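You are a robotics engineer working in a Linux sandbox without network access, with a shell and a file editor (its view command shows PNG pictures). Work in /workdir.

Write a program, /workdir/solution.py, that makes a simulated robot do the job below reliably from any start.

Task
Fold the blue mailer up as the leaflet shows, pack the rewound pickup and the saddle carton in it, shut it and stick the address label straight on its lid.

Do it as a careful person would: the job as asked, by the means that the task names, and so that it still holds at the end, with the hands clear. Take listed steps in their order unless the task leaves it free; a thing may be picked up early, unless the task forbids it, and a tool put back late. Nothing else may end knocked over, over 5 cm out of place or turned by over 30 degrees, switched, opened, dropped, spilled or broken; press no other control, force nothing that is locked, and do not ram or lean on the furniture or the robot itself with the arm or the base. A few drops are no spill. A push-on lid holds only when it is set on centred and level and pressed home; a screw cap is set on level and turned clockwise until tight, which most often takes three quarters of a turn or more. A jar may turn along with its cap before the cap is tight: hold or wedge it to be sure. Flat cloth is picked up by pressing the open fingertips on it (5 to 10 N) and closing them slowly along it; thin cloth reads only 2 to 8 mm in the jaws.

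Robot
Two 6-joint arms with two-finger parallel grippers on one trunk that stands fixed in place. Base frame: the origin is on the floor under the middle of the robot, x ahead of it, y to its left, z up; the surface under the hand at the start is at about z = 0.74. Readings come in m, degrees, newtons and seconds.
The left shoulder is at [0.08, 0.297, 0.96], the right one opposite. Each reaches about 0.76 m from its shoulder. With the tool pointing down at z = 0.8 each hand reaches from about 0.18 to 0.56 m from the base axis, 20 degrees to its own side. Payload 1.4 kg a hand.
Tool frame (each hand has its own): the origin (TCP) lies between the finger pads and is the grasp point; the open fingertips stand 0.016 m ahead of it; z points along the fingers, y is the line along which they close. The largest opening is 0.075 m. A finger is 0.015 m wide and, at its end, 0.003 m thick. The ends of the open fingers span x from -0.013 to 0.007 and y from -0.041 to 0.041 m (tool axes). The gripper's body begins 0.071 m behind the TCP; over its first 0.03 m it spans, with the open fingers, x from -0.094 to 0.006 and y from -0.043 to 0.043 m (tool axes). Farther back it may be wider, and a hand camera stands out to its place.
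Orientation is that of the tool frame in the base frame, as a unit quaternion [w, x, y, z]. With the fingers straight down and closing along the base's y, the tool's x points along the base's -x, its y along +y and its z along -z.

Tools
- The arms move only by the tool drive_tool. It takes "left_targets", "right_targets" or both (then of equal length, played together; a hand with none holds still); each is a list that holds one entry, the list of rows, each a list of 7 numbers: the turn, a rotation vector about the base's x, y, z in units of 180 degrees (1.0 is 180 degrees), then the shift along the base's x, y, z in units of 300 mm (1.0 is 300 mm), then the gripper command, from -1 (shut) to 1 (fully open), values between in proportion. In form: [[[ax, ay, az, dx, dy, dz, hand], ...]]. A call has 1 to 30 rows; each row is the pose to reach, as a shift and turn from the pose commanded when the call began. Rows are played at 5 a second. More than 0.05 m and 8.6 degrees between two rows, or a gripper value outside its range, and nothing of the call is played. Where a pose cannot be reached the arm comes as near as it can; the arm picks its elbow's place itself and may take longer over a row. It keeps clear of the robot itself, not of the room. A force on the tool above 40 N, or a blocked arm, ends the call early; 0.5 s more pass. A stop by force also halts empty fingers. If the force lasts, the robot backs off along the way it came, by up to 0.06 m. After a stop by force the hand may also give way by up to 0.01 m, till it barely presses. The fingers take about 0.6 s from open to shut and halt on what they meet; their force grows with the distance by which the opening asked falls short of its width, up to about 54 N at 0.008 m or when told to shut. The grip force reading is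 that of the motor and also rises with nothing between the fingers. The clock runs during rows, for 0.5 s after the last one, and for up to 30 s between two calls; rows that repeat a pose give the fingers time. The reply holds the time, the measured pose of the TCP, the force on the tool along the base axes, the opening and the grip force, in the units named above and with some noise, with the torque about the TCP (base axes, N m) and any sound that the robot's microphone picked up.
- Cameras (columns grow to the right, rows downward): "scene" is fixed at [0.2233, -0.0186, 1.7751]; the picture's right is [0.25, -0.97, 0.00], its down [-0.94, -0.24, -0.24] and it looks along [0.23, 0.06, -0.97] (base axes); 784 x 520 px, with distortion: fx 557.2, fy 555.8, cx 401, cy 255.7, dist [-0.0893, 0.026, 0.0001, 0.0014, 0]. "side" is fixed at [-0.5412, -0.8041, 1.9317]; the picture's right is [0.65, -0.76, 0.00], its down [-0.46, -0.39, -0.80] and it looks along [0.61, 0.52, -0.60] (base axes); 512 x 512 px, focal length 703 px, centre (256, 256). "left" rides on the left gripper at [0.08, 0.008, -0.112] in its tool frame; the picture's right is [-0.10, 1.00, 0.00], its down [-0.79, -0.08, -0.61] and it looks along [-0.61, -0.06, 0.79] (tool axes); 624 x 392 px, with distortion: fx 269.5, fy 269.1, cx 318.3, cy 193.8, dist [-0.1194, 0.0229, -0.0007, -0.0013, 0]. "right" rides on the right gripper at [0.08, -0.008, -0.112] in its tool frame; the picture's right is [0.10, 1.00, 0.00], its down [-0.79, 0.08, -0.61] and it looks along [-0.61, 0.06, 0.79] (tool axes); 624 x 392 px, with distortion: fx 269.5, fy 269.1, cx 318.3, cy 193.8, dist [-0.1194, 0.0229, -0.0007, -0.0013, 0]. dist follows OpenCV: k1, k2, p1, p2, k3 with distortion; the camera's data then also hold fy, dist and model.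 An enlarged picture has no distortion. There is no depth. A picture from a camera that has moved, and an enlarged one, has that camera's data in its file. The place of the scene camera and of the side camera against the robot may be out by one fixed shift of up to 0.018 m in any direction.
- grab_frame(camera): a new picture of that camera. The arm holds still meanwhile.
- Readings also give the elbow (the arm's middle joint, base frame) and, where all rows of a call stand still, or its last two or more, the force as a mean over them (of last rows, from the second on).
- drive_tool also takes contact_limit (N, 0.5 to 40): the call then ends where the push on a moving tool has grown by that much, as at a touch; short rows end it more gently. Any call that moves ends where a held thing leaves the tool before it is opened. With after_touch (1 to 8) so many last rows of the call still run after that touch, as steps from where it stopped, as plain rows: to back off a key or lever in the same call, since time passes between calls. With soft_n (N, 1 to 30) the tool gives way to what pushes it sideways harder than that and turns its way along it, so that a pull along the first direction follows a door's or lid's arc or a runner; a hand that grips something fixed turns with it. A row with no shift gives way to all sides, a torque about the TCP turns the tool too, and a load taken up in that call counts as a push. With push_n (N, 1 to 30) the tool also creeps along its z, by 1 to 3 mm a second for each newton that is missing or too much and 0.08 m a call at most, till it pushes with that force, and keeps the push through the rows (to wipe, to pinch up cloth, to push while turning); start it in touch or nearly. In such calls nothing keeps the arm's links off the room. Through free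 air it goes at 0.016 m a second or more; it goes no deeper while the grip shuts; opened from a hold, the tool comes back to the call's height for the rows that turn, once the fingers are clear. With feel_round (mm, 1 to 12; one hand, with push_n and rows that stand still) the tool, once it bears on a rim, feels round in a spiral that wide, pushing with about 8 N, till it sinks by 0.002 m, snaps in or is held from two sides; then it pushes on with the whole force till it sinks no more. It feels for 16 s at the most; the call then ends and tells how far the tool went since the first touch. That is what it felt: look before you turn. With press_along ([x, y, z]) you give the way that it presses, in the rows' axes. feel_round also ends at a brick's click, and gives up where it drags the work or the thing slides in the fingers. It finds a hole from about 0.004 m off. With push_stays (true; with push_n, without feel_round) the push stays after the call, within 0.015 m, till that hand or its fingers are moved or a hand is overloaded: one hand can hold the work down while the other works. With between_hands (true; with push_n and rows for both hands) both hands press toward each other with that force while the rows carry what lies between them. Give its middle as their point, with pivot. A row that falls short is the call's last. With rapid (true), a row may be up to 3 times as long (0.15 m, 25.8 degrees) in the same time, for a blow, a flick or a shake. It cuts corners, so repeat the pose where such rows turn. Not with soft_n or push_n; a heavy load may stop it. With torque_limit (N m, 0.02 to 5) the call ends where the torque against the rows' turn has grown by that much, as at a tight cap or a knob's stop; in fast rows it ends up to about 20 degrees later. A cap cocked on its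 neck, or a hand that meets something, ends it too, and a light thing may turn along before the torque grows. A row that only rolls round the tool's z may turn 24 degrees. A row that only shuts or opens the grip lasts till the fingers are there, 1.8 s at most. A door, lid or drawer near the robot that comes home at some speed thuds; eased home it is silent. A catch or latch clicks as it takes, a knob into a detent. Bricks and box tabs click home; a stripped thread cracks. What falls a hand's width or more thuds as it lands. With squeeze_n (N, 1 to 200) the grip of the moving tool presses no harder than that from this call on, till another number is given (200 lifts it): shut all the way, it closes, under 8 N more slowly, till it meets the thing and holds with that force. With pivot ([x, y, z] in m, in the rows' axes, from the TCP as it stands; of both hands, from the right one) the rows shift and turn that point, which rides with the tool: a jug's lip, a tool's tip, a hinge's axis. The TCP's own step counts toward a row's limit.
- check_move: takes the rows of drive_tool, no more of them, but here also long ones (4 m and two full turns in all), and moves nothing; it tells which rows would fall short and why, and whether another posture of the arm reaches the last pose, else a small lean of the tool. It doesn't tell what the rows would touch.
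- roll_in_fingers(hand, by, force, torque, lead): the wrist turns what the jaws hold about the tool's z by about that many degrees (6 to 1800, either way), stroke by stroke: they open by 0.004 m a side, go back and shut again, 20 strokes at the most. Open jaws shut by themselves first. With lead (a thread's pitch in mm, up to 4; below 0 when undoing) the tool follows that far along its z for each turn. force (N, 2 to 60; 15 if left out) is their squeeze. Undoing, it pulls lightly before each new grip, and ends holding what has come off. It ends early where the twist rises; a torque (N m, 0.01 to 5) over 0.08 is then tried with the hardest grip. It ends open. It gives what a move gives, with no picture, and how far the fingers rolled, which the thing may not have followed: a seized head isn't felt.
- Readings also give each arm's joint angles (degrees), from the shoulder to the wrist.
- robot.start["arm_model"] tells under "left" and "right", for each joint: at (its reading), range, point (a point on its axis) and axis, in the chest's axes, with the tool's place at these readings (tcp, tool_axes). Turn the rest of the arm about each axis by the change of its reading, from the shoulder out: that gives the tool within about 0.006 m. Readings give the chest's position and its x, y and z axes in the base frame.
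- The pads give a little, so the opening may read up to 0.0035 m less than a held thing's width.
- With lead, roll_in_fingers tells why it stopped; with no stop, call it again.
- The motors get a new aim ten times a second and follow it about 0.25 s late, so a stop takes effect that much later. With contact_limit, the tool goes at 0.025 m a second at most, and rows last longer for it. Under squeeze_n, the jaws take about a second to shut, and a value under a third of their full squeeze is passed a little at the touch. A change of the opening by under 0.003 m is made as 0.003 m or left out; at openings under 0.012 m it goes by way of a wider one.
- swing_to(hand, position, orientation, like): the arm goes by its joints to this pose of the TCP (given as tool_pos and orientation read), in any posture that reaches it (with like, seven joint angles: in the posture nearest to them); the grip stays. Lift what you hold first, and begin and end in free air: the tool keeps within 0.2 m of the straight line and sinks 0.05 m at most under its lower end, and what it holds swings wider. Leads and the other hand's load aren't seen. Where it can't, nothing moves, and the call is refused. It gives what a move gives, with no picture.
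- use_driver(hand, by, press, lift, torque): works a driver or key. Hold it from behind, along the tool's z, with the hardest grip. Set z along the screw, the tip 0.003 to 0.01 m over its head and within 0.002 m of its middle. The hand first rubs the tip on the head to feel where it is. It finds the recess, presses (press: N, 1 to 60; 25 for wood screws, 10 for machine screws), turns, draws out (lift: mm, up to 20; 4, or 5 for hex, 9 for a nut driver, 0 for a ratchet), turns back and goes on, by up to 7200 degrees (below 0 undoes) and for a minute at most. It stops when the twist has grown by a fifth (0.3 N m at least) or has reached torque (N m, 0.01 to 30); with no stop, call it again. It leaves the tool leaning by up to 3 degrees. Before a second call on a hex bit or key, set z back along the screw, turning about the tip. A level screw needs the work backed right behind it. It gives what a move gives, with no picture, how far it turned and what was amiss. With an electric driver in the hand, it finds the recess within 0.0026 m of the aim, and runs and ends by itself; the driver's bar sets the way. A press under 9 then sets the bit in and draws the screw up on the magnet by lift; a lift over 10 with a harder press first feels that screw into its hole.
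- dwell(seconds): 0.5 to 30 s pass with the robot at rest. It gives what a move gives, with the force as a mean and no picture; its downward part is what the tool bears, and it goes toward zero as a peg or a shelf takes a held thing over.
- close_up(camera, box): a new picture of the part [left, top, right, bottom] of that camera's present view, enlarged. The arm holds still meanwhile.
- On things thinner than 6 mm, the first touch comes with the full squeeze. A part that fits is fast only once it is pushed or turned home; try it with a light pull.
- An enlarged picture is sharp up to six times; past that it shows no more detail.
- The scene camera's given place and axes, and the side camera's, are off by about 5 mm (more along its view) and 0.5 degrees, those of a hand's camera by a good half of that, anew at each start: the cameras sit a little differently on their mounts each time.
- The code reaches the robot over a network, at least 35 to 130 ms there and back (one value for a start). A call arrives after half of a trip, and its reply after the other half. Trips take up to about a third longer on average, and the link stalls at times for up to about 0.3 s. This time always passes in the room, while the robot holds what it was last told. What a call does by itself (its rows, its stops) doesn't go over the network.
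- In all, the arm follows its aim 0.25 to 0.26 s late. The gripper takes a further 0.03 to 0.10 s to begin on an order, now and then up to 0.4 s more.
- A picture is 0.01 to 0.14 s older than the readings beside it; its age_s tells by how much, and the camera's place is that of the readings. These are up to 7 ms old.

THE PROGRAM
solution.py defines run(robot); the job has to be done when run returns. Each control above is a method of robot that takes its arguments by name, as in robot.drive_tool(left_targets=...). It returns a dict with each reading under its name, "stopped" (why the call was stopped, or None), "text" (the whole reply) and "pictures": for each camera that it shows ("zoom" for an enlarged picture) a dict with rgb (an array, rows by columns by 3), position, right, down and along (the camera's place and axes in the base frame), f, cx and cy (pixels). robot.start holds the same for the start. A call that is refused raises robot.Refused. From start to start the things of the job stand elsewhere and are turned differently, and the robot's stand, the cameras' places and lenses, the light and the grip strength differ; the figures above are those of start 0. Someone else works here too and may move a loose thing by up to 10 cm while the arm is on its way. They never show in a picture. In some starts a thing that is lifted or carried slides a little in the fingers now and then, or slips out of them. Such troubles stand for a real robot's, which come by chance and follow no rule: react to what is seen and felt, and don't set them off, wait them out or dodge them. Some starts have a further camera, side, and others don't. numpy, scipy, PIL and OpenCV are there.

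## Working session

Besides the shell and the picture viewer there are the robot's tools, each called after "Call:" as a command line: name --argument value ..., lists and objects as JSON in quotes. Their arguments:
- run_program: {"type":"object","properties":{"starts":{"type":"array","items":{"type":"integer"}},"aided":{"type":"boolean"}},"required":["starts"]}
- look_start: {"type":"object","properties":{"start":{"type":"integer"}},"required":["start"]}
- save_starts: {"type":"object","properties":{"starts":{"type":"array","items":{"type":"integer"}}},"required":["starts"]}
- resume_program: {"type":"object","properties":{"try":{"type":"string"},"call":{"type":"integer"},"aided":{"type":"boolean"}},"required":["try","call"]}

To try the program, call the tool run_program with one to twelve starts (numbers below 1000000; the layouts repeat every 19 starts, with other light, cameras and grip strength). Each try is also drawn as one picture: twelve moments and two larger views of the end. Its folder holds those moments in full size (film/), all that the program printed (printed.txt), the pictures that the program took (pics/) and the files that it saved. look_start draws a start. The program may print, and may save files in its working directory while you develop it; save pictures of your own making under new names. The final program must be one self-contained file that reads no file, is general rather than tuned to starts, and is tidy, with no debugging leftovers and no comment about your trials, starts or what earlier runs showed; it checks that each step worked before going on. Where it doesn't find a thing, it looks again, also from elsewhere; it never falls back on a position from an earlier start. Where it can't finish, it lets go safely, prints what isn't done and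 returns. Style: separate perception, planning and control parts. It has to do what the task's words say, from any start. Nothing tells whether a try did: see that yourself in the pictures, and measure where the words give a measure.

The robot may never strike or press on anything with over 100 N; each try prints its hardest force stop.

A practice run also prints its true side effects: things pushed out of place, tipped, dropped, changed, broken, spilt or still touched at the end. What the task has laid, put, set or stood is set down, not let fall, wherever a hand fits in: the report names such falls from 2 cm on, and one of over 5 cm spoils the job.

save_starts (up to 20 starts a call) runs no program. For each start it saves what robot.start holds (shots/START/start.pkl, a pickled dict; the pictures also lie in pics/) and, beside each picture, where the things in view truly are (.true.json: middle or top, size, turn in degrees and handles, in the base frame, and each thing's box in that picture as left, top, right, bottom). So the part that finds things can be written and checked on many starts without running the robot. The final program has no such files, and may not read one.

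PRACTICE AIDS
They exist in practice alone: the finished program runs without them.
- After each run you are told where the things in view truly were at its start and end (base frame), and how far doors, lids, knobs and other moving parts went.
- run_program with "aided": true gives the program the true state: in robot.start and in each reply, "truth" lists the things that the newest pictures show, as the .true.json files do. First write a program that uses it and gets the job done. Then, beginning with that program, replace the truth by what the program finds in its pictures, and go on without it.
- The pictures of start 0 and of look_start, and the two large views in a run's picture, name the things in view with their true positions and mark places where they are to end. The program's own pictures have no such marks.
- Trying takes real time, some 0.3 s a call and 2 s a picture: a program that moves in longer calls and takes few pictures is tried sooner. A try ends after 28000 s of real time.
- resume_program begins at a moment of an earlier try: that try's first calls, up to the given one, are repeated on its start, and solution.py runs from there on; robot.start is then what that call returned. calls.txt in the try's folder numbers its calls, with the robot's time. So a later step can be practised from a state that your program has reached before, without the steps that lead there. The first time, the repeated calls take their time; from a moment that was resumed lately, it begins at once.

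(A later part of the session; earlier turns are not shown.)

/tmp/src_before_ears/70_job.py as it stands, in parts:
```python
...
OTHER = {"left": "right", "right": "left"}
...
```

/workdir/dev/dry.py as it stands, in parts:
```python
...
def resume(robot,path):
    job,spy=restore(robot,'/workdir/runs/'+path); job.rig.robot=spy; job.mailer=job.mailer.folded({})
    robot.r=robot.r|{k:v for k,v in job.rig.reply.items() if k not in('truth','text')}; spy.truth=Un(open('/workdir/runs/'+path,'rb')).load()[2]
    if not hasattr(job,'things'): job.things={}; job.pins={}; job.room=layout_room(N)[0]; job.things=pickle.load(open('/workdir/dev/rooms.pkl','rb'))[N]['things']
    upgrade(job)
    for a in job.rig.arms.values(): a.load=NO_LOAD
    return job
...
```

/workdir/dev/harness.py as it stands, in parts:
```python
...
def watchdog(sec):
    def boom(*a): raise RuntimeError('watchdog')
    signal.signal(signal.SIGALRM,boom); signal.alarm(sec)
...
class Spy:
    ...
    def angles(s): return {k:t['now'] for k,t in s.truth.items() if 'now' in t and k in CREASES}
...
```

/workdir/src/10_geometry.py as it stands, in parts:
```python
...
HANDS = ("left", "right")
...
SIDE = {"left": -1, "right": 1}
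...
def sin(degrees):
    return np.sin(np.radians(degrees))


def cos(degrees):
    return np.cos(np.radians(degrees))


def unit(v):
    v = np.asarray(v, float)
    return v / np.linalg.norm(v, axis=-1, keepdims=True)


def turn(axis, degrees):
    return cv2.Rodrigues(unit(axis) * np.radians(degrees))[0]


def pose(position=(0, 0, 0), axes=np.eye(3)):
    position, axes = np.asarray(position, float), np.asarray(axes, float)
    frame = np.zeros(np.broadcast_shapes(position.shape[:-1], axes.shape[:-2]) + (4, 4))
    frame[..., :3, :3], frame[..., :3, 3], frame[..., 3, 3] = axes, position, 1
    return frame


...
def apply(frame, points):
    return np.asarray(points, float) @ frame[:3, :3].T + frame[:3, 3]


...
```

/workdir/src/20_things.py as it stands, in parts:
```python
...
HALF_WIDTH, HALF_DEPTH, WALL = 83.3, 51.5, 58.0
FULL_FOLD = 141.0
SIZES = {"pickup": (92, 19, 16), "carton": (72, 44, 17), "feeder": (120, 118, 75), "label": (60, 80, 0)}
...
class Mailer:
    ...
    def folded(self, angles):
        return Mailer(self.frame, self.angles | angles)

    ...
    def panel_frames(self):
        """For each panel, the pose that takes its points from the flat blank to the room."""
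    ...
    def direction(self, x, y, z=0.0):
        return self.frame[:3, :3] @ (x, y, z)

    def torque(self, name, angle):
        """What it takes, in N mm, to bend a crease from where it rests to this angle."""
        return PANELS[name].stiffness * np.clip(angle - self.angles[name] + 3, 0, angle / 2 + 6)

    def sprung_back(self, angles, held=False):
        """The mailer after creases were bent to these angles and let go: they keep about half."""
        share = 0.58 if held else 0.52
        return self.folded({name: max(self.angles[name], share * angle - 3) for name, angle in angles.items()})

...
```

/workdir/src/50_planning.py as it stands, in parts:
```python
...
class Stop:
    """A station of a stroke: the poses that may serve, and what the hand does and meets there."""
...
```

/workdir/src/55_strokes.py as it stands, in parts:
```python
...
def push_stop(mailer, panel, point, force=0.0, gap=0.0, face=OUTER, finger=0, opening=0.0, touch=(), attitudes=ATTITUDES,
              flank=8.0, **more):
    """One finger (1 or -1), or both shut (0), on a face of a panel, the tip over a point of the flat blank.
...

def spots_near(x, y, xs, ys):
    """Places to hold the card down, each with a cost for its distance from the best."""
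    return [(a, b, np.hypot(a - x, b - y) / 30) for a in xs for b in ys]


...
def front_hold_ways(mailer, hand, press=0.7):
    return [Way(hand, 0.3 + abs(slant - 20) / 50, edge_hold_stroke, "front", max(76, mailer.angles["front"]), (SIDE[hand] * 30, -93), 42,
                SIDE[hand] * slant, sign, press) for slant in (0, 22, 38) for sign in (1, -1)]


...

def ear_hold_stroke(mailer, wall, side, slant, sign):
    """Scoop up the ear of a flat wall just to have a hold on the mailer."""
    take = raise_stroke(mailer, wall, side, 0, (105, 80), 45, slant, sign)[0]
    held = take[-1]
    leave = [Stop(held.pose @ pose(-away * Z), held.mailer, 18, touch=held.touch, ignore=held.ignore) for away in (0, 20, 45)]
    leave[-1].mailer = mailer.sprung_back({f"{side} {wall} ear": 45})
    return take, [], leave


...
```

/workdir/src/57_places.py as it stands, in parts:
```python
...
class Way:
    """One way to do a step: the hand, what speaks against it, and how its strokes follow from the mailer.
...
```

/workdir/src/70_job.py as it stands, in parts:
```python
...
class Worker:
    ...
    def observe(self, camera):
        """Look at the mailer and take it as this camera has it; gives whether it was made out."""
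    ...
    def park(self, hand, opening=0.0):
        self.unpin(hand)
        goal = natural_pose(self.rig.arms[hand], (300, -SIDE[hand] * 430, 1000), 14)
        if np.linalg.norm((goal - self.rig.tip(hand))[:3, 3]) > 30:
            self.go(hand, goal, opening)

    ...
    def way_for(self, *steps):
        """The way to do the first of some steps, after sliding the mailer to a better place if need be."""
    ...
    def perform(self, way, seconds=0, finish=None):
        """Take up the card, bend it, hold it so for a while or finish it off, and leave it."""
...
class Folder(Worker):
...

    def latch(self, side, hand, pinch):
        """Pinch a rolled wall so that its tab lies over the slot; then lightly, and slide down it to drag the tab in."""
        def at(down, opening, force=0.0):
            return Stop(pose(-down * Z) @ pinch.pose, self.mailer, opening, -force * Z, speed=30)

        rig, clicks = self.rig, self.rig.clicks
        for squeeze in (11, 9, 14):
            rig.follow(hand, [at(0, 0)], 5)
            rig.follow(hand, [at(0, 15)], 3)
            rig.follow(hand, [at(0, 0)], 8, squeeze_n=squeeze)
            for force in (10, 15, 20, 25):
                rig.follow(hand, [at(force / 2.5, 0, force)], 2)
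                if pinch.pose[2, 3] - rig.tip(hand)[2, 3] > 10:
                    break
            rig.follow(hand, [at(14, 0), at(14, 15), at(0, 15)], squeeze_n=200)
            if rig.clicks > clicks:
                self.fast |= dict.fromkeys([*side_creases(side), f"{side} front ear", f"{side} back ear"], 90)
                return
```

```bash
cd /workdir; cat src/40_perception.py src/45_tracking.py
```

```text
# ======================================================================================
# Perception: pictures, the flat blank, calibration
# ======================================================================================

WORK_AREA = np.array([400, -50, TABLE])


class View:
    """A picture with the camera that took it."""

    def __init__(self, picture):
        self.rgb = np.asarray(picture["rgb"])
        left, _, right = np.linalg.svd(np.c_[picture["right"], picture["down"], picture["along"]])
        self.given = pose(1000 * np.asarray(picture["position"]), left @ right)
        self.frame = self.given
        self.focal = np.array([picture["f"], picture.get("fy", picture["f"])], float)
        self.centre = np.array([picture["cx"], picture["cy"]], float) - 0.5
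        self.dist = np.array(picture.get("dist", np.zeros(5)), float)
        self.size = np.array(self.rgb.shape[1::-1])
        self.hand = self.motor = None
        self.arms = np.zeros((0, 4))
        self.smooth = cv2.GaussianBlur(self.rgb.astype(np.float32), (0, 0), 0.8) + 6
        self.blue = (self.smooth[..., 2] - self.smooth[..., 0]) / (self.smooth[..., 2] + self.smooth[..., 0])

    def colours(self):
        """Which pixels show each of the colours that matter, judged against the table's own colour."""
        rows, columns = np.nonzero(self.blue[::8, ::8] < -0.15)
        nearest = np.argsort(np.linalg.norm(self.on_level(8 * np.c_[columns, rows], TABLE) - WORK_AREA, axis=1))[:400]
        table = np.median(self.smooth[8 * rows[nearest], 8 * columns[nearest]], 0) if len(rows) > 9 else (140, 105, 68)
        red, green, blue = np.moveaxis(np.log(self.smooth / table), -1, 0)
        green, blue = green - red, blue - red
        colours = {"table": (np.abs(green) < 0.07) & (np.abs(blue) < 0.2) & (red > -0.65),
                   "blue": green > 0.5,
                   "white": (red > 0.05) & (blue > 0.4) & (green < 0.5),
                   "dark": (green < 0.5) & ((red < -0.75) | ((red < -0.3) & (blue > 0.35))),
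                   "yellow": (green > 0.03) & (blue < -0.33)}
        colours |= {"print": colours["dark"] | colours["yellow"], "paper": (blue > 0.4) & ~colours["dark"]}
        free = ~hidden_by(self.arms, self.frame[:3, 3], self.rays(np.mgrid[:self.size[1]:4, :self.size[0]:4][::-1].reshape(2, -1).T), 2000)
        free = cv2.resize(free.reshape(-(-self.size[1] // 4), -1).astype(np.float32), tuple(self.size))
        return {name: mask * free for name, mask in colours.items()}

    def project(self, points, frame=None):
        """Pixels of points in the room; those far outside the lens's field come out off the picture."""
        frame = self.frame if frame is None else frame
        local = (np.asarray(points, float) - frame[:3, 3]) @ frame[:3, :3]
        depth = np.maximum(local[..., 2], 1.0)
        x, y = local[..., 0] / depth, local[..., 1] / depth
        r2 = np.minimum(x * x + y * y, 3.2)
        k1, k2, p1, p2, k3 = self.dist
        radial = 1 + k1 * r2 + k2 * r2 ** 2 + k3 * r2 ** 3
        near = r2 < 3.2
        bent = np.stack([x * radial + near * (2 * p1 * x * y + p2 * (r2 + 2 * x * x)),
                         y * radial + near * (p1 * (r2 + 2 * y * y) + 2 * p2 * x * y)], -1)
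        return bent * self.focal + self.centre

    def rays(self, pixels):
        if not len(pixels):
            return np.zeros((0, 3))
        matrix = np.array([[self.focal[0], 0, self.centre[0]], [0, self.focal[1], self.centre[1]], [0, 0, 1]])
        stop = (cv2.TERM_CRITERIA_COUNT, 20, 0)
        flat = cv2.undistortPointsIter(np.asarray(pixels, float).reshape(-1, 1, 2), matrix, self.dist, None, None, stop)
        return unit(np.c_[flat[:, 0], np.ones(len(flat))] @ self.frame[:3, :3].T)

    def on_level(self, pixels, height):
        rays = self.rays(pixels)
        return self.frame[:3, 3] + rays * ((height - self.frame[2, 3]) / rays[:, 2:])

    def shows(self, points, margin=0):
        pixels = self.project(points)
        return ((pixels >= margin) & (pixels < self.size - margin)).all(-1)

    def top_view(self, image, plane, reach, step):
        """The image laid onto a plane: rows along its Y, columns along its X, from -reach to reach."""
        line = np.arange(-reach, reach + 0.1 * step, step)
        grid = np.stack([*np.meshgrid(line, line), np.zeros((len(line),) * 2)], -1)
        return sample(image, self.project(apply(plane, grid)))


def sample(image, pixels):
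    pixels = np.clip(pixels, -9, 9999).astype(np.float32)
    return cv2.remap(image, pixels[..., 0], pixels[..., 1], cv2.INTER_LINEAR,
                     borderMode=cv2.BORDER_CONSTANT, borderValue=(np.nan,) * 4)


def hidden_by(spheres, eye, rays, depths):
    """Which rays pass through one of the spheres (x, y, z, radius) before they end."""
    along = rays @ (spheres[:, :3] - eye).T
    beside = ((spheres[:, :3] - eye) ** 2).sum(1) - along ** 2
    return ((beside < (spheres[:, 3] + 0.012 * along) ** 2) & (along > 1.2 * spheres[:, 3]) & (along < np.reshape(depths, (-1, 1)) + spheres[:, 3])).any(1)


def outline_marks(step):
    """Points along the panels' edges: (panel, point in the flat blank, outward direction, is it a cut edge)."""
    marks = []
    flat = Mailer(np.eye(4))
    for name, panel in PANELS.items():
        for a, b in zip(panel.outline, np.roll(panel.outline, -1, 0)):
            length = np.linalg.norm(b - a)
            if length < 6:
                continue
            along = (b - a) / length
            outward = np.array([along[1], -along[0], 0])
            count = max(1, int((length - 4) / step))
            for s in 2 + (np.arange(count) + 0.5) * (length - 4) / count:
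                point = np.array([*(a + along * s), CARD / 2])
                marks.append((name, point, outward, flat.distances(point[None] + 4 * outward)[0] > 2))
    return marks


BLANK_EDGE = np.array([(point, outward) for _, point, outward, cut in outline_marks(5) if cut])


def box_corners(size, middle=(0, 0, 0)):
    return np.array(list(itertools.product((-0.5, 0.5), repeat=3))) * size + middle


FIGURES = {
    "blank": [("blue", np.c_[panel.outline, np.full(len(panel.outline), CARD)]) for panel in PANELS.values()],
    "pickup": [("dark", box_corners(SIZES["pickup"], (0, 0, 8)))],
    "carton": [("print", box_corners(SIZES["carton"], (0, 0, 8.5))), ("yellow", box_corners((60, 14, 0), (0, 0, 17)))],
    "feeder": [("dark", box_corners(SIZES["feeder"], (0, 0, 37.5))), ("white", box_corners(SIZES["label"], LABEL_ON_FEEDER))],
    "leaflet": [("paper", box_corners((430, 50, 0), (0, 25, 0)) @ turn(X, LEAFLET_SLOPE).T)],
}


def search_figure(view, name, near, reach, yaws, step=3.0):
    """The pose on the table at which a thing's colours best match a picture, and the share that matches."""
    figure, eye, near = FIGURES[name], view.frame[:3, 3], np.asarray(near)[:2]

    def shadow(points, yaw):
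        rays = apply(flat_pose(*near, yaw, TABLE), points) - eye
        return (eye + rays * (TABLE - eye[2]) / rays[:, 2:])[:, :2] - near

    shadows = [[shadow(points, yaw) for _, points in figure] for yaw in yaws]
    half = int(max(np.abs(part).max() for parts in shadows for part in parts) / step + 14 / step) + 1
    reach = step * int(reach / step)
    names = sorted({colour for colour, _ in figure})
    seen = {colour: np.nan_to_num(view.top_view(view.colours[colour], pose((*near, TABLE)), reach + half * step, step))
            for colour in names + ["table"]}
    evidence = [seen[colour] - seen["table"] for colour in names] + [seen["table"] - np.max([seen[c] for c in names], 0)]
    best = (-np.inf, None)
    for yaw, parts in zip(yaws, shadows):
        paint = np.zeros((2 * half + 1,) * 2, np.uint8)
        for (colour, _), part in zip(figure, parts):
            corners = np.round((part / step + half) * 16).astype(np.int32)
            cv2.fillConvexPoly(paint, cv2.convexHull(corners), names.index(colour) + 1, shift=4)
        paint[(cv2.dilate(paint, np.ones((2 * int(9 / step) + 1,) * 2)) > 0) & (paint == 0)] = len(evidence)
        scores = sum(cv2.matchTemplate(image, (paint == i + 1).astype(np.float32), cv2.TM_CCORR) for i, image in enumerate(evidence))
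        _, score, _, (column, row) = cv2.minMaxLoc(scores / np.count_nonzero(paint))
        if score > best[0]:
            best = (score, flat_pose(near[0] + column * step - reach, near[1] + row * step - reach, yaw, TABLE))
    return best[1], best[0]


def find_figure(view, name, near, reach, yaws):
    """Search for a thing, then settle its pose finely; None if nothing in the picture is like it."""
    frame, score = search_figure(view, name, near, reach, yaws)
    for reach, yaws, step in ((21, np.arange(-8, 9, 2), 1.5), (4, np.arange(-2, 2.1, 0.5), 0.7)):
        frame, score = search_figure(view, name, frame[:2, 3], reach, yaw_of(frame) + yaws, step)
    return frame if score > 0.4 else None


def table_edges(view):
    """How near to the robot (x) and how far to the left (y) the table is seen to reach."""
    line = np.arange(-600, 601, 2.5)
    top = np.nan_to_num(view.top_view(view.colours["table"] + view.colours["blue"], pose(WORK_AREA), 600, 2.5))
    along_y, along_x = top[:, np.abs(line) < 140].mean(1), top[np.abs(line) < 260].mean(0)
    return WORK_AREA[0] + line[np.argmax(along_x > 0.6)], WORK_AREA[1] + line[::-1][np.argmax(along_y[::-1] > 0.6)]


def edge_normals(view, points, outward, along, frame=None):
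    """Pixels of edge points and the directions across the edge in the picture."""
    pixels = view.project(points, frame)
    tangent = unit(view.project(points + along, frame) - pixels + 1e-9)
    normals = np.stack([tangent[:, 1], -tangent[:, 0]], -1)
    flip = ((view.project(points + outward, frame) - pixels) * normals).sum(-1) < 0
    return pixels, np.where(flip[:, None], -normals, normals)


def blank_edges(view, blank, frame, reach):
    """Where the flat blank's edges show in a picture: their points on the blank, pixels and normals."""
    local, outward = BLANK_EDGE[:, 0].copy(), BLANK_EDGE[:, 1] @ blank[:3, :3].T
    facing = ((frame[:3, 3] - apply(blank, local)) * outward).sum(-1) > 0
    local[:, 2] = np.where(facing, 0, CARD)
    pixels, normals = edge_normals(view, apply(blank, local), outward, np.cross(outward, Z), frame)
    steps = np.arange(-reach - 3, reach + 3.1, 0.5)
    blue = sample(view.blue, pixels[:, None] + normals[:, None] * steps[:, None])
    fall = np.where((blue[:, :-12] > 0.12) & (blue[:, 12:] < -0.12), blue[:, 4:-8] - blue[:, 8:-4], 0)
    window = np.clip(fall.argmax(1)[:, None] + np.arange(-3, 4), 0, fall.shape[1] - 1)
    weights = np.take_along_axis(fall, window, 1) ** 2 + 1e-9
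    found = pixels + normals * ((steps[6:-6][window] * weights).sum(1) / weights.sum(1))[:, None]
    seen = fall.max(1) > 0.1
    return local[seen], found[seen], normals[seen]


def edge_errors(view, edges, blank, frame):
    local, found, normals = edges
    return ((view.project(apply(blank, local), frame) - found) * normals).sum(-1)


def fit_camera(view, blank, frame):
    """Move a camera until the blank's outline matches its picture; gives the pose and the edges."""
    scale = np.array([20, 20, 20, 4, 4, 4.0])
    about_blank = pose(blank[:3, 3])
    x = np.zeros(6)

    def moved(x):
        return about_blank @ small_motion(x) @ inverse(about_blank) @ frame

    for reach in (24, 14, 8, 4, 3):
        edges = blank_edges(view, blank, moved(x), reach)
        x = least_squares(lambda x: np.r_[edge_errors(view, edges, blank, moved(x)), x / scale], x,
                          loss="soft_l1", f_scale=max(0.5, reach / 10), x_scale=scale).x
    good = np.abs(edge_errors(view, edges, blank, moved(x))) < 1.5
    return moved(x), tuple(part[good] for part in edges)


def read_blank(view, near, reach, yaws):
    """Find the flat blank in a picture: its pose as that camera has it, and its edges; or None."""
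    rough, score = search_figure(view, "blank", near, reach, yaws)
    if score < 0.15:
        return None
    frame, edges = fit_camera(view, rough, view.frame)
    if len(edges[0]) < 45:
        return None
    seen = view.frame @ inverse(frame) @ rough
    return flat_pose(seen[0, 3], seen[1, 3], yaw_of(seen), TABLE), edges


def open_fingertips(view):
    """The apexes of the open fingers in their hand's picture: (point in the hand's frame, pixel) of those seen."""
    found = []
    for side in (-1, 1):
        apex = np.array([5.6, side * 39.7, 0])
        top, inside = view.project([apex, (3, side * 43, -25)], view.mount)
        offsets = np.stack(np.meshgrid(np.arange(-20, 20, 0.25), np.arange(-20, 45, 0.25)), -1)
        patch = sample(view.smooth, top + offsets)
        column, row = np.clip(4 * (inside - top + 20), 6, (153, 253)).astype(int)
        finger = np.median(patch[row - 6:row + 6, column - 6:column + 6], (0, 1))
        behind = np.median(patch[:25], (0, 1)) - finger
        if np.linalg.norm(behind) < 40 or patch[:25].std((0, 1)).max() > 12:
            continue
        labels = cv2.connectedComponents(((patch - finger) @ behind < 0.5 * behind @ behind).astype(np.uint8))[1]
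        rows, columns = np.nonzero(labels == labels[row, column])
        if labels[row, column] and rows.min() > 25:
            found.append((apex, top + np.array([columns[rows < rows.min() + 6].mean(), rows.min()]) / 4 - 20))
    return found


class Calibration:
    """What the readings and the cameras' data are off by, found from pictures of the flat blank."""

    def __init__(self, arms):
        self.arms = arms
        self.mounts = {camera: np.zeros(6) for camera in (*HANDS, "scene")}
        self.sightings = []
        self.fingertips = {hand: [] for hand in HANDS}

    def camera_frame(self, view, zero_error=None, mount=None):
        if view.hand is None:
            mount = self.mounts["scene"] if mount is None else mount
            return view.given @ small_motion(mount)
        arm = self.arms[view.hand]
        zero_error = arm.zero_error if zero_error is None else zero_error
        mount = self.mounts[view.hand] if mount is None else mount
        return arm.forward(view.motor + zero_error + view.sag) @ view.mount @ small_motion(mount)

    def solve(self, blank):
        """Fit the joints' zero errors, the cameras' mounts and the blank's pose; gives that pose."""
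        spread = np.r_[[1.5] * 12, ([2.5] * 3 + [0.3] * 3) * 2, [11] * 3, [0.5] * 3, 30, 30, 5]

        def unpack(x):
            zero = {"left": np.radians(x[:6]), "right": np.radians(x[6:12]), None: None}
            mounts = {"left": x[12:18], "right": x[18:24], None: x[24:30]}
            return zero, mounts, blank @ flat_pose(*x[30:], 0)

        def errors(x):
            zero, mounts, frame = unpack(x)
            parts = [x / spread]
            for view, edges in self.sightings:
                camera = self.camera_frame(view, zero[view.hand], mounts[view.hand])
                parts.append(edge_errors(view, edges, frame, camera) * 3 / np.sqrt(len(edges[0])))
            for hand in HANDS:
                for view, point, pixel in self.fingertips[hand]:
                    camera = view.mount @ small_motion(mounts[hand])
                    parts.append(view.project(point, camera) - pixel)
            return np.concatenate(parts)

        zero, mounts, frame = unpack(least_squares(errors, np.zeros(33), x_scale=spread, loss="soft_l1", max_nfev=20).x)
        for hand in HANDS:
            self.arms[hand].zero_error, self.mounts[hand] = zero[hand], mounts[hand]
        self.mounts["scene"] = mounts[None]
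        return frame




# ======================================================================================
# Perception: the mailer as it is being folded
# ======================================================================================

NAMES = list(PANELS)
MARK_PANEL, MARK_POINT, MARK_OUTWARD, MARK_CUT = (np.array(column) for column in zip(
    *((NAMES.index(name), *rest) for name, *rest in outline_marks(4))))
MARK_FLUTED = MARK_CUT & (np.abs(MARK_OUTWARD[:, 1]) > 0.5)


def carries(crease, name):
    """Whether a panel moves when a crease is bent."""
    return name is not None and (name == crease or carries(crease, PANELS[name].parent))


MARK_MOVED_BY = np.array([[carries(crease, name) for crease in NAMES] for name in NAMES])[MARK_PANEL]


def card_depths(mailer, eye, rays):
    """How far each ray from an eye goes before it meets the card."""
    depths = np.full(len(rays), np.inf)
    for name, frame in mailer.panel_frames().items():
        start, ways = apply(inverse(frame), eye), rays @ frame[:3, :3]
        far = (CARD / 2 - start[2]) / (ways[:, 2] + 1e-9)
        inside = ((start[:2] + far[:, None] * ways[:, :2]) @ PANELS[name].normals.T < PANELS[name].limits).all(1)
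        depths = np.where(inside & (far > 0), np.minimum(depths, far), depths)
    return depths


class Edges:
    """The mailer's edges that a camera should see, and the evidence for each to either side of it in the picture."""

    def __init__(self, view, mailer, spheres, reach, chosen=True):
        eye, marks = view.frame[:3, 3], np.flatnonzero(chosen & np.ones(len(MARK_CUT), bool))
        frames = np.array(list(mailer.panel_frames().values()))[MARK_PANEL[marks]]
        middle = (frames[:, :3, :3] @ MARK_POINT[marks, :, None])[..., 0] + frames[:, :3, 3]
        outward, up = (frames[:, :3, :3] @ MARK_OUTWARD[marks, :, None])[..., 0], frames[:, :3, 2]
        facing = np.sign(((eye - middle) * up).sum(1))[:, None] * up
        rim = (unit(eye - middle) * outward).sum(1)
        points = middle + facing * np.where(MARK_CUT[marks] & ~MARK_FLUTED[marks] & (rim > 0), -CARD / 2, CARD / 2)[:, None]
        pixels, normals = edge_normals(view, points, outward - 0.02 * facing, np.cross(outward, up))
        depths, rays = np.linalg.norm(points - eye, axis=1), unit(points - eye)
        seen = view.shows(points, 4) & (rays @ view.frame[:3, 2] > 0.45) & (card_depths(mailer, eye, rays) > depths - 6)
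        seen &= (np.abs((rays * up).sum(1)) > 0.06) & ~hidden_by(spheres, eye, rays, depths)
        bare = np.isinf(card_depths(mailer, eye, view.rays(pixels + 3 * normals)))
        stark = bare | (MARK_FLUTED[marks] & (rim * CARD * view.focal[0] / depths > 2))
        neighbours = np.array([mailer.angles[name] for name in NAMES])[MARK_PANEL[marks]]
        on_own_crease = (MARK_OUTWARD[marks] * np.array([PANELS[name].outward for name in NAMES])[MARK_PANEL[marks]]).sum(1) < -0.9
        seen &= stark | MARK_CUT[marks] | (on_own_crease & (neighbours > 20))
        self.marks, self.points, self.pixels, self.normals, self.stark = (a[seen] for a in (marks, points, pixels, normals, stark))
        self.offsets = np.arange(-int(reach), int(reach) + 0.1, 0.5)
        self.evidence = np.zeros((len(self.marks), len(self.offsets)))
        if len(self.marks):
            places = self.pixels[:, None] + self.normals[:, None] * np.arange(-int(reach) - 1.5, int(reach) + 1.6, 0.5)[:, None]
            blue, shade = sample(view.blue, places), np.log(sample(view.smooth, places)[..., 2])
            (inside, outside), step = (blue[:, :-6], blue[:, 6:]), np.abs(shade[:, :-6] - shade[:, 6:])
            self.evidence = np.nan_to_num((inside > 0.12) * np.where(
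                self.stark[:, None], np.clip((inside - outside) / 0.4 - 0.15, 0, 1.5) * (outside < 0.25),
                np.clip(step / 0.25 - 0.2, 0, 0.6) * (outside > 0.12))) ** 2

    def matches(self, width):
        """For each edge point, the likeliest offset of its picture within a width, and the trust in that."""
        weights = self.evidence * np.exp(-0.5 * (self.offsets / width) ** 2)
        total = weights.sum(1)
        return weights @ self.offsets / (total + 1e-9), total / (total + 0.7)

    def support(self, width):
        """How much speaks for these edges, less what their absence speaks against them."""
        return (self.matches(width)[1] - np.where(self.stark, 0.35, 0.1)).sum()


def track_mailer(view, mailer, spheres, doubts, shift):
    """Fit the mailer's pose, as this camera has it, and its creases to a picture.

    The doubts tell by how many degrees each crease may be off, the shift by how far the whole may be."""
    spread = np.r_[shift, shift, 3, 1, 1, shift / 3, [doubts[name] for name in NAMES]]
    distance = np.linalg.norm(mailer.point(0, 0, 20) - view.frame[:3, 3])
    guess, x = mailer, np.zeros(len(spread))
    for width in np.geomspace(max(1.2 * shift * view.focal[0] / distance, 3), 1.5, 14):
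        edges = Edges(view, mailer, spheres, 2.5 * width + 1)
        offsets, trust = edges.matches(width)
        slopes = np.stack([((view.project(edges.points + way) - edges.pixels) * edges.normals).sum(1) for way in np.eye(3)], 1)
        frames = [guess.frame] * 3 + list(mailer.panel_frames().values())
        hinges = [(np.zeros(3), way) for way in np.eye(3)] + [(panel.hinge, panel.axis) for panel in PANELS.values()]
        turns = np.stack([(np.cross(frame[:3, :3] @ axis, edges.points - apply(frame, hinge)) * slopes).sum(1)
                          for frame, (hinge, axis) in zip(frames, hinges)], 1)
        turns[:, 3:] *= MARK_MOVED_BY[edges.marks]
        jacobian = np.c_[slopes @ guess.frame[:3, :3], np.radians(turns)]
        weighted = jacobian.T * trust / (2 + width) ** 2
        information = weighted @ jacobian + np.diag(spread ** -2.0)
        x += np.linalg.solve(information, weighted @ offsets - x / spread ** 2)
        mailer = Mailer(guess.frame @ small_motion(x), {name: guess.angles[name] + more for name, more in zip(NAMES, x[6:])})
    return Sight(mailer, Edges(view, mailer, spheres, 5), np.sqrt(np.diag(np.linalg.inv(information))), x / spread)


class Sight:
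    """The mailer as fitted to a picture, with how well it fits and how sure each crease's angle is."""

    def __init__(self, mailer, edges, errors, surprise):
        self.mailer, self.doubts, self.place_doubt = mailer, dict(zip(NAMES, errors[6:])), errors[:2].max()
        self.score = edges.support(1.5) - np.minimum(surprise ** 2, 9).sum() / 2
        matched = edges.matches(1.5)[1][edges.stark] > 0.3
        self.good = matched.sum() > 30 and matched.mean() > 0.65

    def levelled(self, about):
        """The mailer laid level again, turned about a point."""
        frame = self.mailer.frame
        axes = turn(Z, yaw_of(frame))
        return self.mailer.moved(pose(about - axes @ apply(inverse(frame), about), axes))


def scan_crease(view, mailer, spheres, name):
    """The angle of one crease that a picture supports best, wherever the crease is believed to be."""
    angles, marks = np.arange(0, 161, 4), MARK_MOVED_BY[:, NAMES.index(name)]
    support = [Edges(view, mailer.folded({name: angle}), spheres, 7, marks).support(2.5) for angle in angles]
    return angles[np.argmax(support - np.abs(angles - mailer.angles[name]) / 30)]


def see_mailer(view, mailer, spheres, doubts):
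    """The best fit from several first guesses; creases that are much in doubt are searched all round."""
    def best(*sights):
        return max(sights, key=lambda sight: sight.score)

    sight = best(*(track_mailer(view, mailer, spheres, doubts, shift) for shift in (4, 10)))
    if not sight.good:
        sight = best(sight, *(track_mailer(view, mailer.moved(mailer.frame @ flat_pose(*step, 0)), spheres, doubts, 12)
                              for step in itertools.product((-22, 0, 22), (-22, 0, 22), (-7, 7))))
    for name in [name for name in CREASES if doubts[name] > 9]:
        angle = scan_crease(view, sight.mailer, spheres, name)
        if abs(angle - sight.mailer.angles[name]) > 8:
            other = track_mailer(view, sight.mailer.folded({name: angle}), spheres, doubts, 4)
            sight = other if other.score > sight.score + 3 else sight
    return sight
```

```bash
cd /workdir; cat dev/cal.py | head -70; ls runs/065_start3 runs/065_start3/film; cat runs/065_start3/printed.txt | tail -30 | cut -c1-220
```

```text
CALIBRATION_POSES = [(0, 0, 0, 0, 170), (25, 30, 80, -30, 110), (-20, -30, 70, 30, 120), (30, -25, -20, 0, 100),
                     (-15, 30, -70, 20, 120), (20, 0, -100, -20, 130), (-25, 0, 20, 40, 90), (35, 10, 110, 0, 90)]
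OTHER={'left':'right','right':'left'}
class Job:
    def __init__(s,robot):
        s.rig=Rig(Spy(robot)); s.room=Room(); s.mailer=Mailer(pose((300,0,TABLE))); s.pinned={}
    def go(s,hand,goal,opening):
        rig=s.rig; t=time.time()
        route=plan_route(rig.arms[hand],s.room,s.mailer,(rig.tip(hand),rig.opening(hand)),(goal,opening),rig.balls(OTHER[hand]))
        if time.time()-t>1.5: print('route',round(time.time()-t,1))
        return rig.follow(hand,route)
    def park(s,hand,opening=0): s.go(hand,natural_pose(s.rig.arms[hand],(300,-SIDE[hand]*430,1000)),opening)
    def calibrate(s):
        rig=s.rig; cal=rig.calibration
        for h in HANDS: s.park(h,75)
        v=rig.look('scene'); blank,edges=read_blank(v,(330,0),240,np.arange(-150,-29,3))
        v=rig.look('scene',apply(blank,(0,60,0)),260); blank,edges=read_blank(v,blank[:2,3],9,[yaw_of(blank)]); cal.sightings.append((v,edges))
        s.mailer=Mailer(blank); s.scene0=rig.look('scene')
        for h in HANDS:
            arm=rig.arms[h]
            for pitch,side,roll,x,z in CALIBRATION_POSES:
                for k in np.arange(1,0,-0.1):
                    p=apply(blank,(x,30,z+40*(1-k))); p[0]=max(p[0],300+40*(1-k))
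                    T=natural_pose(arm,p,k*pitch,k*side*SIDE[h],k*roll*SIDE[h]); q,slack=arm.solve(T); c=arm.balls(q[None],75)
                    if slack>4 and s.room.slack(c,s.mailer)[0]>8 and (c[0,:,2]-BALL_RADII).min()>TABLE+60: break
                else: print('skip'); continue
                s.go(h,T,75); v=rig.look(h)
                cal.fingertips[h]+=[(v,*f) for f in open_fingertips(v)]
                got=read_blank(v,blank[:2,3],45,yaw_of(blank)+np.arange(-8,9,2))
                if got is None: print('none'); continue
                cal.sightings.append((v,got[1]))
            s.park(h)
        t=time.time(); blank=cal.solve(blank); s.mailer=Mailer(blank); s.fix=blank@inverse(rig.robot.frame())
        print('cal',[round(float(np.std(edge_errors(v,e,blank,cal.camera_frame(v)))),1) for v,e in cal.sightings])
        for h in HANDS:
            print(h,np.degrees(rig.arms[h].zero_error),cal.mounts[h]); cal.fingertips[h]=[]
        print(cal.mounts['scene'],blank[:2,3],yaw_of(blank),'truth',(inverse(blank)@rig.robot.frame())[:2,3],yaw_of(inverse(blank)@rig.robot.frame()))
    def truth_blocks(s):
        T=s.rig.robot.truth
        for n in ('rewound pickup','saddle carton'):
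            t=T[n]; s.room.blocks[n]=Block(s.fix@flat_pose(*np.array(t['centre'][:2])*1000,t['yaw'],748),np.array(t['size'])*1000)
        t=T['address label']; s.room.blocks['feeder']=Block(s.fix@flat_pose(*np.array(t['centre'][:2])*1000,t['yaw'],777.5)@pose((0,30.7,0)),(120,142,75))
    def sync(s,cam='scene',name=None,move=True):
        v=s.rig.look('scene',s.mailer.point(0,20,40),230) if cam=='scene' else s.rig.look(cam)
        if name: save(v,name)
        spy=s.rig.robot; F=s.fix@spy.frame(); d=inverse(s.mailer.frame)@F
        if move and (np.linalg.norm(d[:2,3])>1.6 or abs(yaw_of(d))>1.1): s.mailer=s.mailer.moved(F); print('  moved',d[:2,3],round(yaw_of(d),1))
        s.mailer=s.mailer.folded({k:a for k,a in spy.angles().items() if k in spy.fresh})
    def show(s,tag,hand,stop=None):
        rig=s.rig; spy=rig.robot; I=inverse(s.mailer.frame); T=I@rig.tip(hand); m=I@s.fix@spy.frame()
        e=I[:3,:3]@(rig.tip(hand)-stop.pose)[:3,3] if stop else ''
        print(f'[{spy.n}] {tag:8s}{hand[0]}{np.round(T[:3,3]).astype(int)} e{e} F{I[:3,:3]@rig.force(hand)} M{np.round(m[:2,3]).astype(int)}y{yaw_of(m):.0f}t{spy.truth["blue mailer"]["tilt"]}'.replace('  ',' ').replace('[ ','['),
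              ' '.join(f'{SHORT[k]}={a:.0f}' for k,a in spy.angles().items() if k in spy.fresh and abs(a-s.mailer.angles[k])>1.5))
    def attitude(s,stops):
        I=inverse(s.mailer.frame); f=lambda v: f'{np.degrees(np.arctan2(v[1],v[0])):.0f}'
        o=[f'{np.degrees(np.arccos(-T[2,2])):.0f}@{f(-T[:3,2])}c{f(T[:3,0])}' for T in (I@x.pose for x in stops)]
        return ' '.join(x if i==0 or x!=o[i-1] else '.' for i,x in enumerate(o))
    def unpin(s,hand):
        if hand in s.pinned:
            p=s.pinned.pop(hand); s.rig.follow(hand,[Stop(p.pose,s.mailer,p.opening,speed=40),Stop(pose(15*Z)@p.pose,s.mailer,p.opening)])
    def prepare(s,hand,stops,pin):
        rig=s.rig; arm=rig.arms[hand]; o=OTHER[hand]; t=time.time(); s.unpin(hand)
        c=plan_stroke(arm,s.room,stops)
        if not np.isfinite(c): why(arm,s.room,stops); raise Trouble('no stroke')
        swept=arm.balls(arm.solve(np.array([x.pose for x in stops]))[0],np.array([x.opening for x in stops]))
        pc=plan_pin(rig.arms[o],s.room,pin,[x.mailer for x in stops[2::2]],swept[::2]); assert np.isfinite(pc),'no pin'
        print(f'plan {time.time()-t:.1f}s cost {c:.1f}',s.attitude(stops),f'| pin {pc:.1f}',apply(inverse(s.mailer.frame),pin.pose[:3,3]),s.attitude([pin]))
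        old=s.pinned.get(o)
        if old is None or np.abs(old.pose-pin.pose).max()>0.01:
            s.unpin(o)
runs/065_start3:
calls.txt
ck_241.pkl
ck_250.pkl
ck_259.pkl
ck_packed.pkl
film
film.png
pics
printed.txt
solution.py
views

runs/065_start3/film:
00_630s.png
01_630s.png
02_669s.png
03_669s.png
04_669s.png
05_669s.png
06_705s.png
07_705s.png
08_705s.png
09_705s.png
10_705s.png
11_705s.png
way left strokes[] 0s 22@-176c179 22@-171c-176 22@-166c-171 22@-161c-166
[237] seen l d[-1,5,-6]y1 front=89 back=89 lfe=90 lbe=90 lo=90 lt=90 li=90 rfe=90 rbe=90 ro=90 rt=90!80 ri=90
[238] 4/4 l[-31,-51,48] e[-1,2,5] F[-1,1,1] o2.5 M[-2,3]y1t1 rt=80/90 ri=99/90
[239] 4/4 l[47,-106,48] e[-4,3,4] F[-3,-1,1] o2.5 M[65,-43]y15t1 rt=80/90 ri=99/90
[240] 4/4 l[-45,-52,84] e[1,2,2] F[2,1,-1] o43.6 M[-1,8]y2t0 rt=80/90
[241] seen l d[-4,6,0]y2 front=89 back=89 lfe=90 lbe=90 lo=90 lt=90 li=90 rfe=90 rbe=90 ro=90 rt=90!80 ri=90
CK 241 241
way_for inf 12s
transfer left (-14, 0)
[243] spot carton left True [468.5 101.4] 0 d [4.5 3. ] true [461, 99, 748] 0 t0
[244] 4/4 l[-157,133,9] e[1,2,3] F[-1,-2,1] o42.8 M[0,0]y0t0 
[245] 1/1 l[-162,130,24] e[-4,-2,-4] F[1,0,-1] o42.8 M[0,0]y0t0 
[247] seen l d[1,-1,-1]y-0 front=92 back=88 lfe=90 lbe=90 lo=90 lt=90 li=90 rfe=90 rbe=90 ro=90 rt=90!80 ri=90!99
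[248] 4/4 l[0,19,22] e[0,1,8] F[0,-1,0] o42.8 M[0,0]y0t0 rt=80/90 ri=99/90
[249] 1/1 l[-1,18,20] e[-1,1,5] F[2,0,0] o47.9 M[0,0]y0t0 rt=80/90 ri=99/90
[250] 2/2 l[-1,18,88] e[-1,1,-2] F[-1,0,-1] o47.9 M[0,0]y0t0 rt=80/90 ri=99/90
moved carton -> [421.4 -88.3] -69
CK 250 250
transfer left (14, 180)
[252] spot pickup left True [577.8 196.7] 178 d [-2.2 -0.8] true [571, 193, 748] 179 t0
[253] 4/4 l[-209,271,14] e[0,3,7] F[-2,-2,1] o17.6 M[0,0]y0t0 
[254] 1/1 l[-210,266,24] e[-2,-2,-5] F[5,9,-3] o17.6 M[0,0]y0t0 
[256] seen l d[0,5,0]y-1 front=86 back=90 lfe=90 lbe=90 lo=90 lt=90 li=90 rfe=90 rbe=90 ro=90 rt=90!80 ri=90!99
[257] 4/4 l[0,-14,34] e[0,2,26] F[3,0,9] o17.6 M[0,0]y0t0 rt=80/90 ri=99/90
[258] 1/1 l[0,-14,23] e[0,2,14] F[-3,-1,4] o22.7 M[0,0]y0t0 rt=80/90 ri=99/90
[259] 2/2 l[-3,-14,84] e[-3,2,0] F[-2,0,-1] o22.7 M[0,0]y0t0 rt=80/90 ri=99/90
moved pickup -> [394.5 -99. ] 111
CK 259 259
[261] seen s d[0,-6,1]y0 front=88 back=89 lfe=90 lbe=90 lo=90 lt=90 li=90 rfe=90 rbe=90 ro=90 rt=90!80 ri=90!99
CK packed 261
```

View /workdir/start0/pics/000_scene.png

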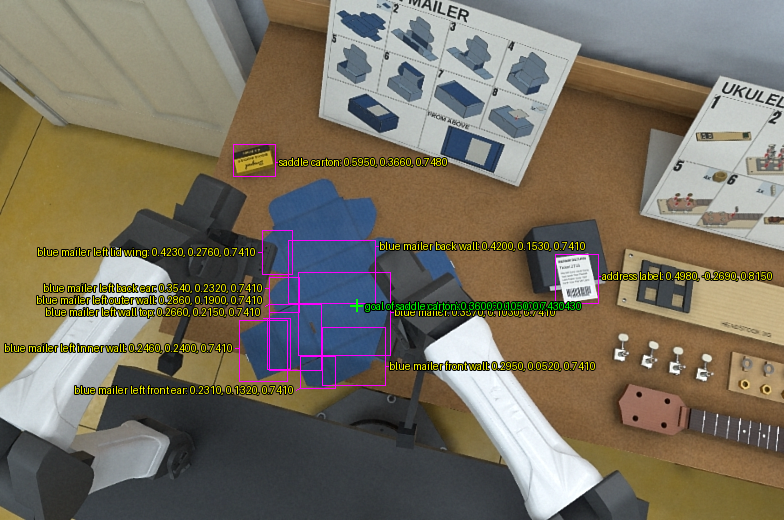

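```bash
cd /workdir; ls runs/065_start3/pics | tail; python3 - <<'E'
import cv2
for f in ['runs/065_start3/film/11_705s.png']:
    print(cv2.imread(f).shape)
E
```

```text
295_left.json
295_left.png
300_left.json
300_left.png
305_left.json
305_left.png
309_left.json
309_left.png
315_zoom.json
315_zoom.png
(400, 640, 3)
```

View /workdir/runs/065_start3/film/11_705s.png

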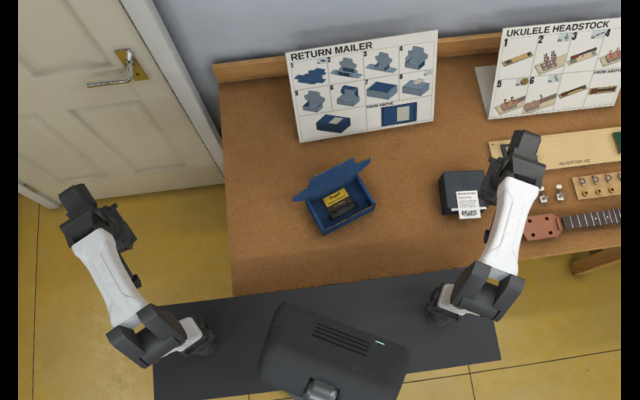

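View /workdir/runs/065_start3/pics/315_zoom.png

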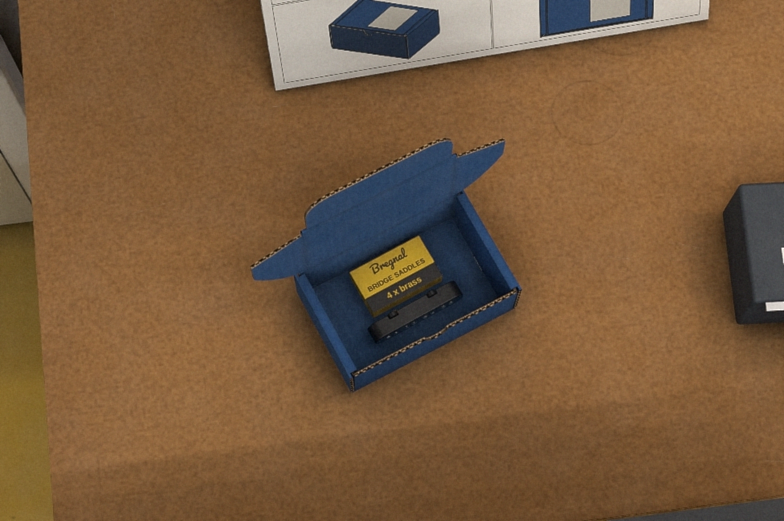

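```bash
cd /workdir; cp -r src /tmp/src_0050; python3 - <<'E'
import re
p='src/55_strokes.py'; s=open(p).read()
s=s.replace('''def spots_near(x, y, xs, ys):''','''def tuck_stroke(mailer, along):
    """Push the tuck right over while the other hand holds the lid."""
    def push(angle, load=1.0, gap=0.0, reach=39):
        return push_stop(mailer.folded({"tuck": angle}), "tuck", (along, LID_END + reach), load * mailer.torque("tuck", angle) / reach,
                         gap, touch=("lid",), flank=3.0, speed=55)

    now, rest = mailer.angles["tuck"], mailer.sprung_back({"tuck": 148}, held=True).angles["tuck"]
    there = [push(angle) for angle in (20, 42, 64, 86, 108, 128, 148) if angle > now + 4]
    return [push(now, 0, 13), push(now, 0)], there, [push(128, 0.6), push(108, 0.3), push(rest, 0), push(rest, 0, 14)]


def wing_stroke(mailer, side):
    """Push a wing of the upright lid right round, low down so that the lid gives little."""
    wing = f"{side} wing"

    def push(angle, load=0.0, gap=0.0, lid=0.0):
        state = mailer.folded({wing: angle, "lid": mailer.angles["lid"] + lid})
        return push_stop(state, wing, (SIDE[side] * 109, 155), load * mailer.torque(wing, angle) / 37, gap, touch=("lid",), flank=2.0, speed=55)

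    now = mailer.angles[wing]
    course = ((22, 1, 5), (45, 1, 8), (70, 1, 5), (95, 1, 0), (118, 1, -3), (138, 1, -4), (155, 1, -5))
    there = [push(angle, load, 0, lid) for angle, load, lid in course if angle > now + 5]
    return [push(now, 0, 13), push(now)], there, [push(132, 0.5), push(108, 0.1), push(88, 0, 3), push(88, 0, 14)]


def shut_stroke(mailer, slant, sign):
    """Straddle lid and tuck with the open fingers: lower the lid, squeeze the tuck in behind the front wall, press the lid home."""
    def stop(lid, lean=0.0, tuck=None, opening=72.0, gap=0.0, up=0.0, press=0.0, speed=35):
        state = mailer.folded({"lid": lid, "tuck": tuck or (mailer.angles["tuck"] if lid < 60 else 105 - (lid - 60) / 2)})
        frames = state.panel_frames()
        behind = apply(frames["lid"], (0, LID_END - 30, -gap))
        across = apply(frames["tuck"], (0, LID_END + 30, 0)) - behind if tuck else opening * mailer.direction(0, -cos(lean), -sin(lean))
        back = turn(across, slant) @ unit(np.cross(across, mailer.direction(1, 0)))
        axes = np.c_[np.cross(back, sign * unit(across)), sign * unit(across), -back]
        return Stop(pose(behind + across / 2 + (up + 6 * abs(sin(slant))) * back, axes), state, np.linalg.norm(across),
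                    press * frames["lid"][:3, 2], ("lid", "tuck", "front"), speed=speed)

    now = mailer.angles["lid"]
    lower = [stop(lid, lid / 8, press=1) for lid in (15, 30, 45) if lid > now + 4]
    squeeze = [stop(lid, tuck=tuck, press=1, speed=25) for lid, tuck in ((46, 90), (47, 108), (49, 124), (60, 124), (70, 122))]
    home = [stop(72, 28, opening=56, press=1.5), stop(78, 14, press=2), stop(90, 0, press=6)]
    return [stop(now, gap=10, up=45), stop(now, gap=10), stop(now)], lower + squeeze + home, [stop(90), stop(90, up=25)]


def spots_near(x, y, xs, ys):''')
s=s.replace('''def ear_hold_stroke(''','''def tuck_ways(mailer):
    return [Way(hand, along / 60, tuck_stroke, SIDE[hand] * along, holds=lid_hold_ways(mailer, OTHER[hand])) for hand in HANDS for along in (10, 35)]


def lid_hold_ways(mailer, hand):
    s = SIDE[hand]
    return [Way(hand, abs(slant - 56) / 20, edge_hold_stroke, "lid", max(mailer.angles["lid"], 0), (s * 56, 160), 66, -s * slant, sign, 3)
            for slant in (48, 56, 66) for sign in (1, -1)]


def wing_ways(mailer, side):
    return [Way(side, 0, wing_stroke, side, holds=front_hold_ways(mailer, OTHER[side], 10))]


def shut_ways(mailer):
    return [Way(hand, abs(slant) / 15, shut_stroke, slant, sign) for hand in HANDS for slant in (0, 15, -15) for sign in (1, -1)]


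def ear_hold_stroke(''')
open(p,'w').write(s)
p='src/20_things.py'; s=open(p).read()
s=s.replace("FULL_FOLD = 141.0","LID_END = 209.4\nFULL_FOLD = 141.0")
open(p,'w').write(s)
p='src/70_job.py'; s=open(p).read()
s=s.replace('''    def latch(self''','''    def fold_tuck(self):
        self.perform(self.way_for(tuck_ways), 4)

    def fold_wing(self, side):
        self.perform(self.way_for(functools.partial(wing_ways, side=side)), 4)

    def shut_lid(self):
        self.perform(self.way_for(shut_ways), 10)

    def latch(self''')
open(p,'w').write(s)
E
cat > dev/e35.py <<'E'
def run(robot):
    watchdog(900)
    j=resume(robot,'065_start3/ck_packed.pkl'); rig=j.rig; spy=rig.robot; j.every=2
    j.fold_tuck()
    j.fold_wing('left'); j.fold_wing('right')
    j.shut_lid()
    j.park('right'); j.park('left'); j.observe('scene')
E
dev/mk.sh dev/e35.py; timeout 500 python3 dev/dry.py 3 2>&1 | cut -c1-220 | tail -40
```

```text
00:53:26
way left edge_hold_stroke['lid',np.float64(1.57346478017394),(-56,160),66,56,-1,3] 0s 56@-180c179
way right tuck_stroke[10] 0s 12@-90c-158
way right edge_hold_stroke['front',np.float64(88.34007163037202),(30,-93),42,0,1,10] 0s 2@-90c180
way left wing_stroke['left'] 0s 36@150c-73 36@170c-73 36@-170c-70 48@-150c-65 60@-150c-64 48@-150c-65
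way left edge_hold_stroke['front',np.float64(88.34007163037202),(-30,-93),42,-22,1,10] 0s 22@-176c179
way right wing_stroke['right'] 0s 48@-15c154 36@-10c155
way right shut_stroke[0,-1] 0s 0@-180c-180 4@-90c180 0@90c180 20@-90c-180 40@-90c-180 0@-180c-180
sim s 108.2
```

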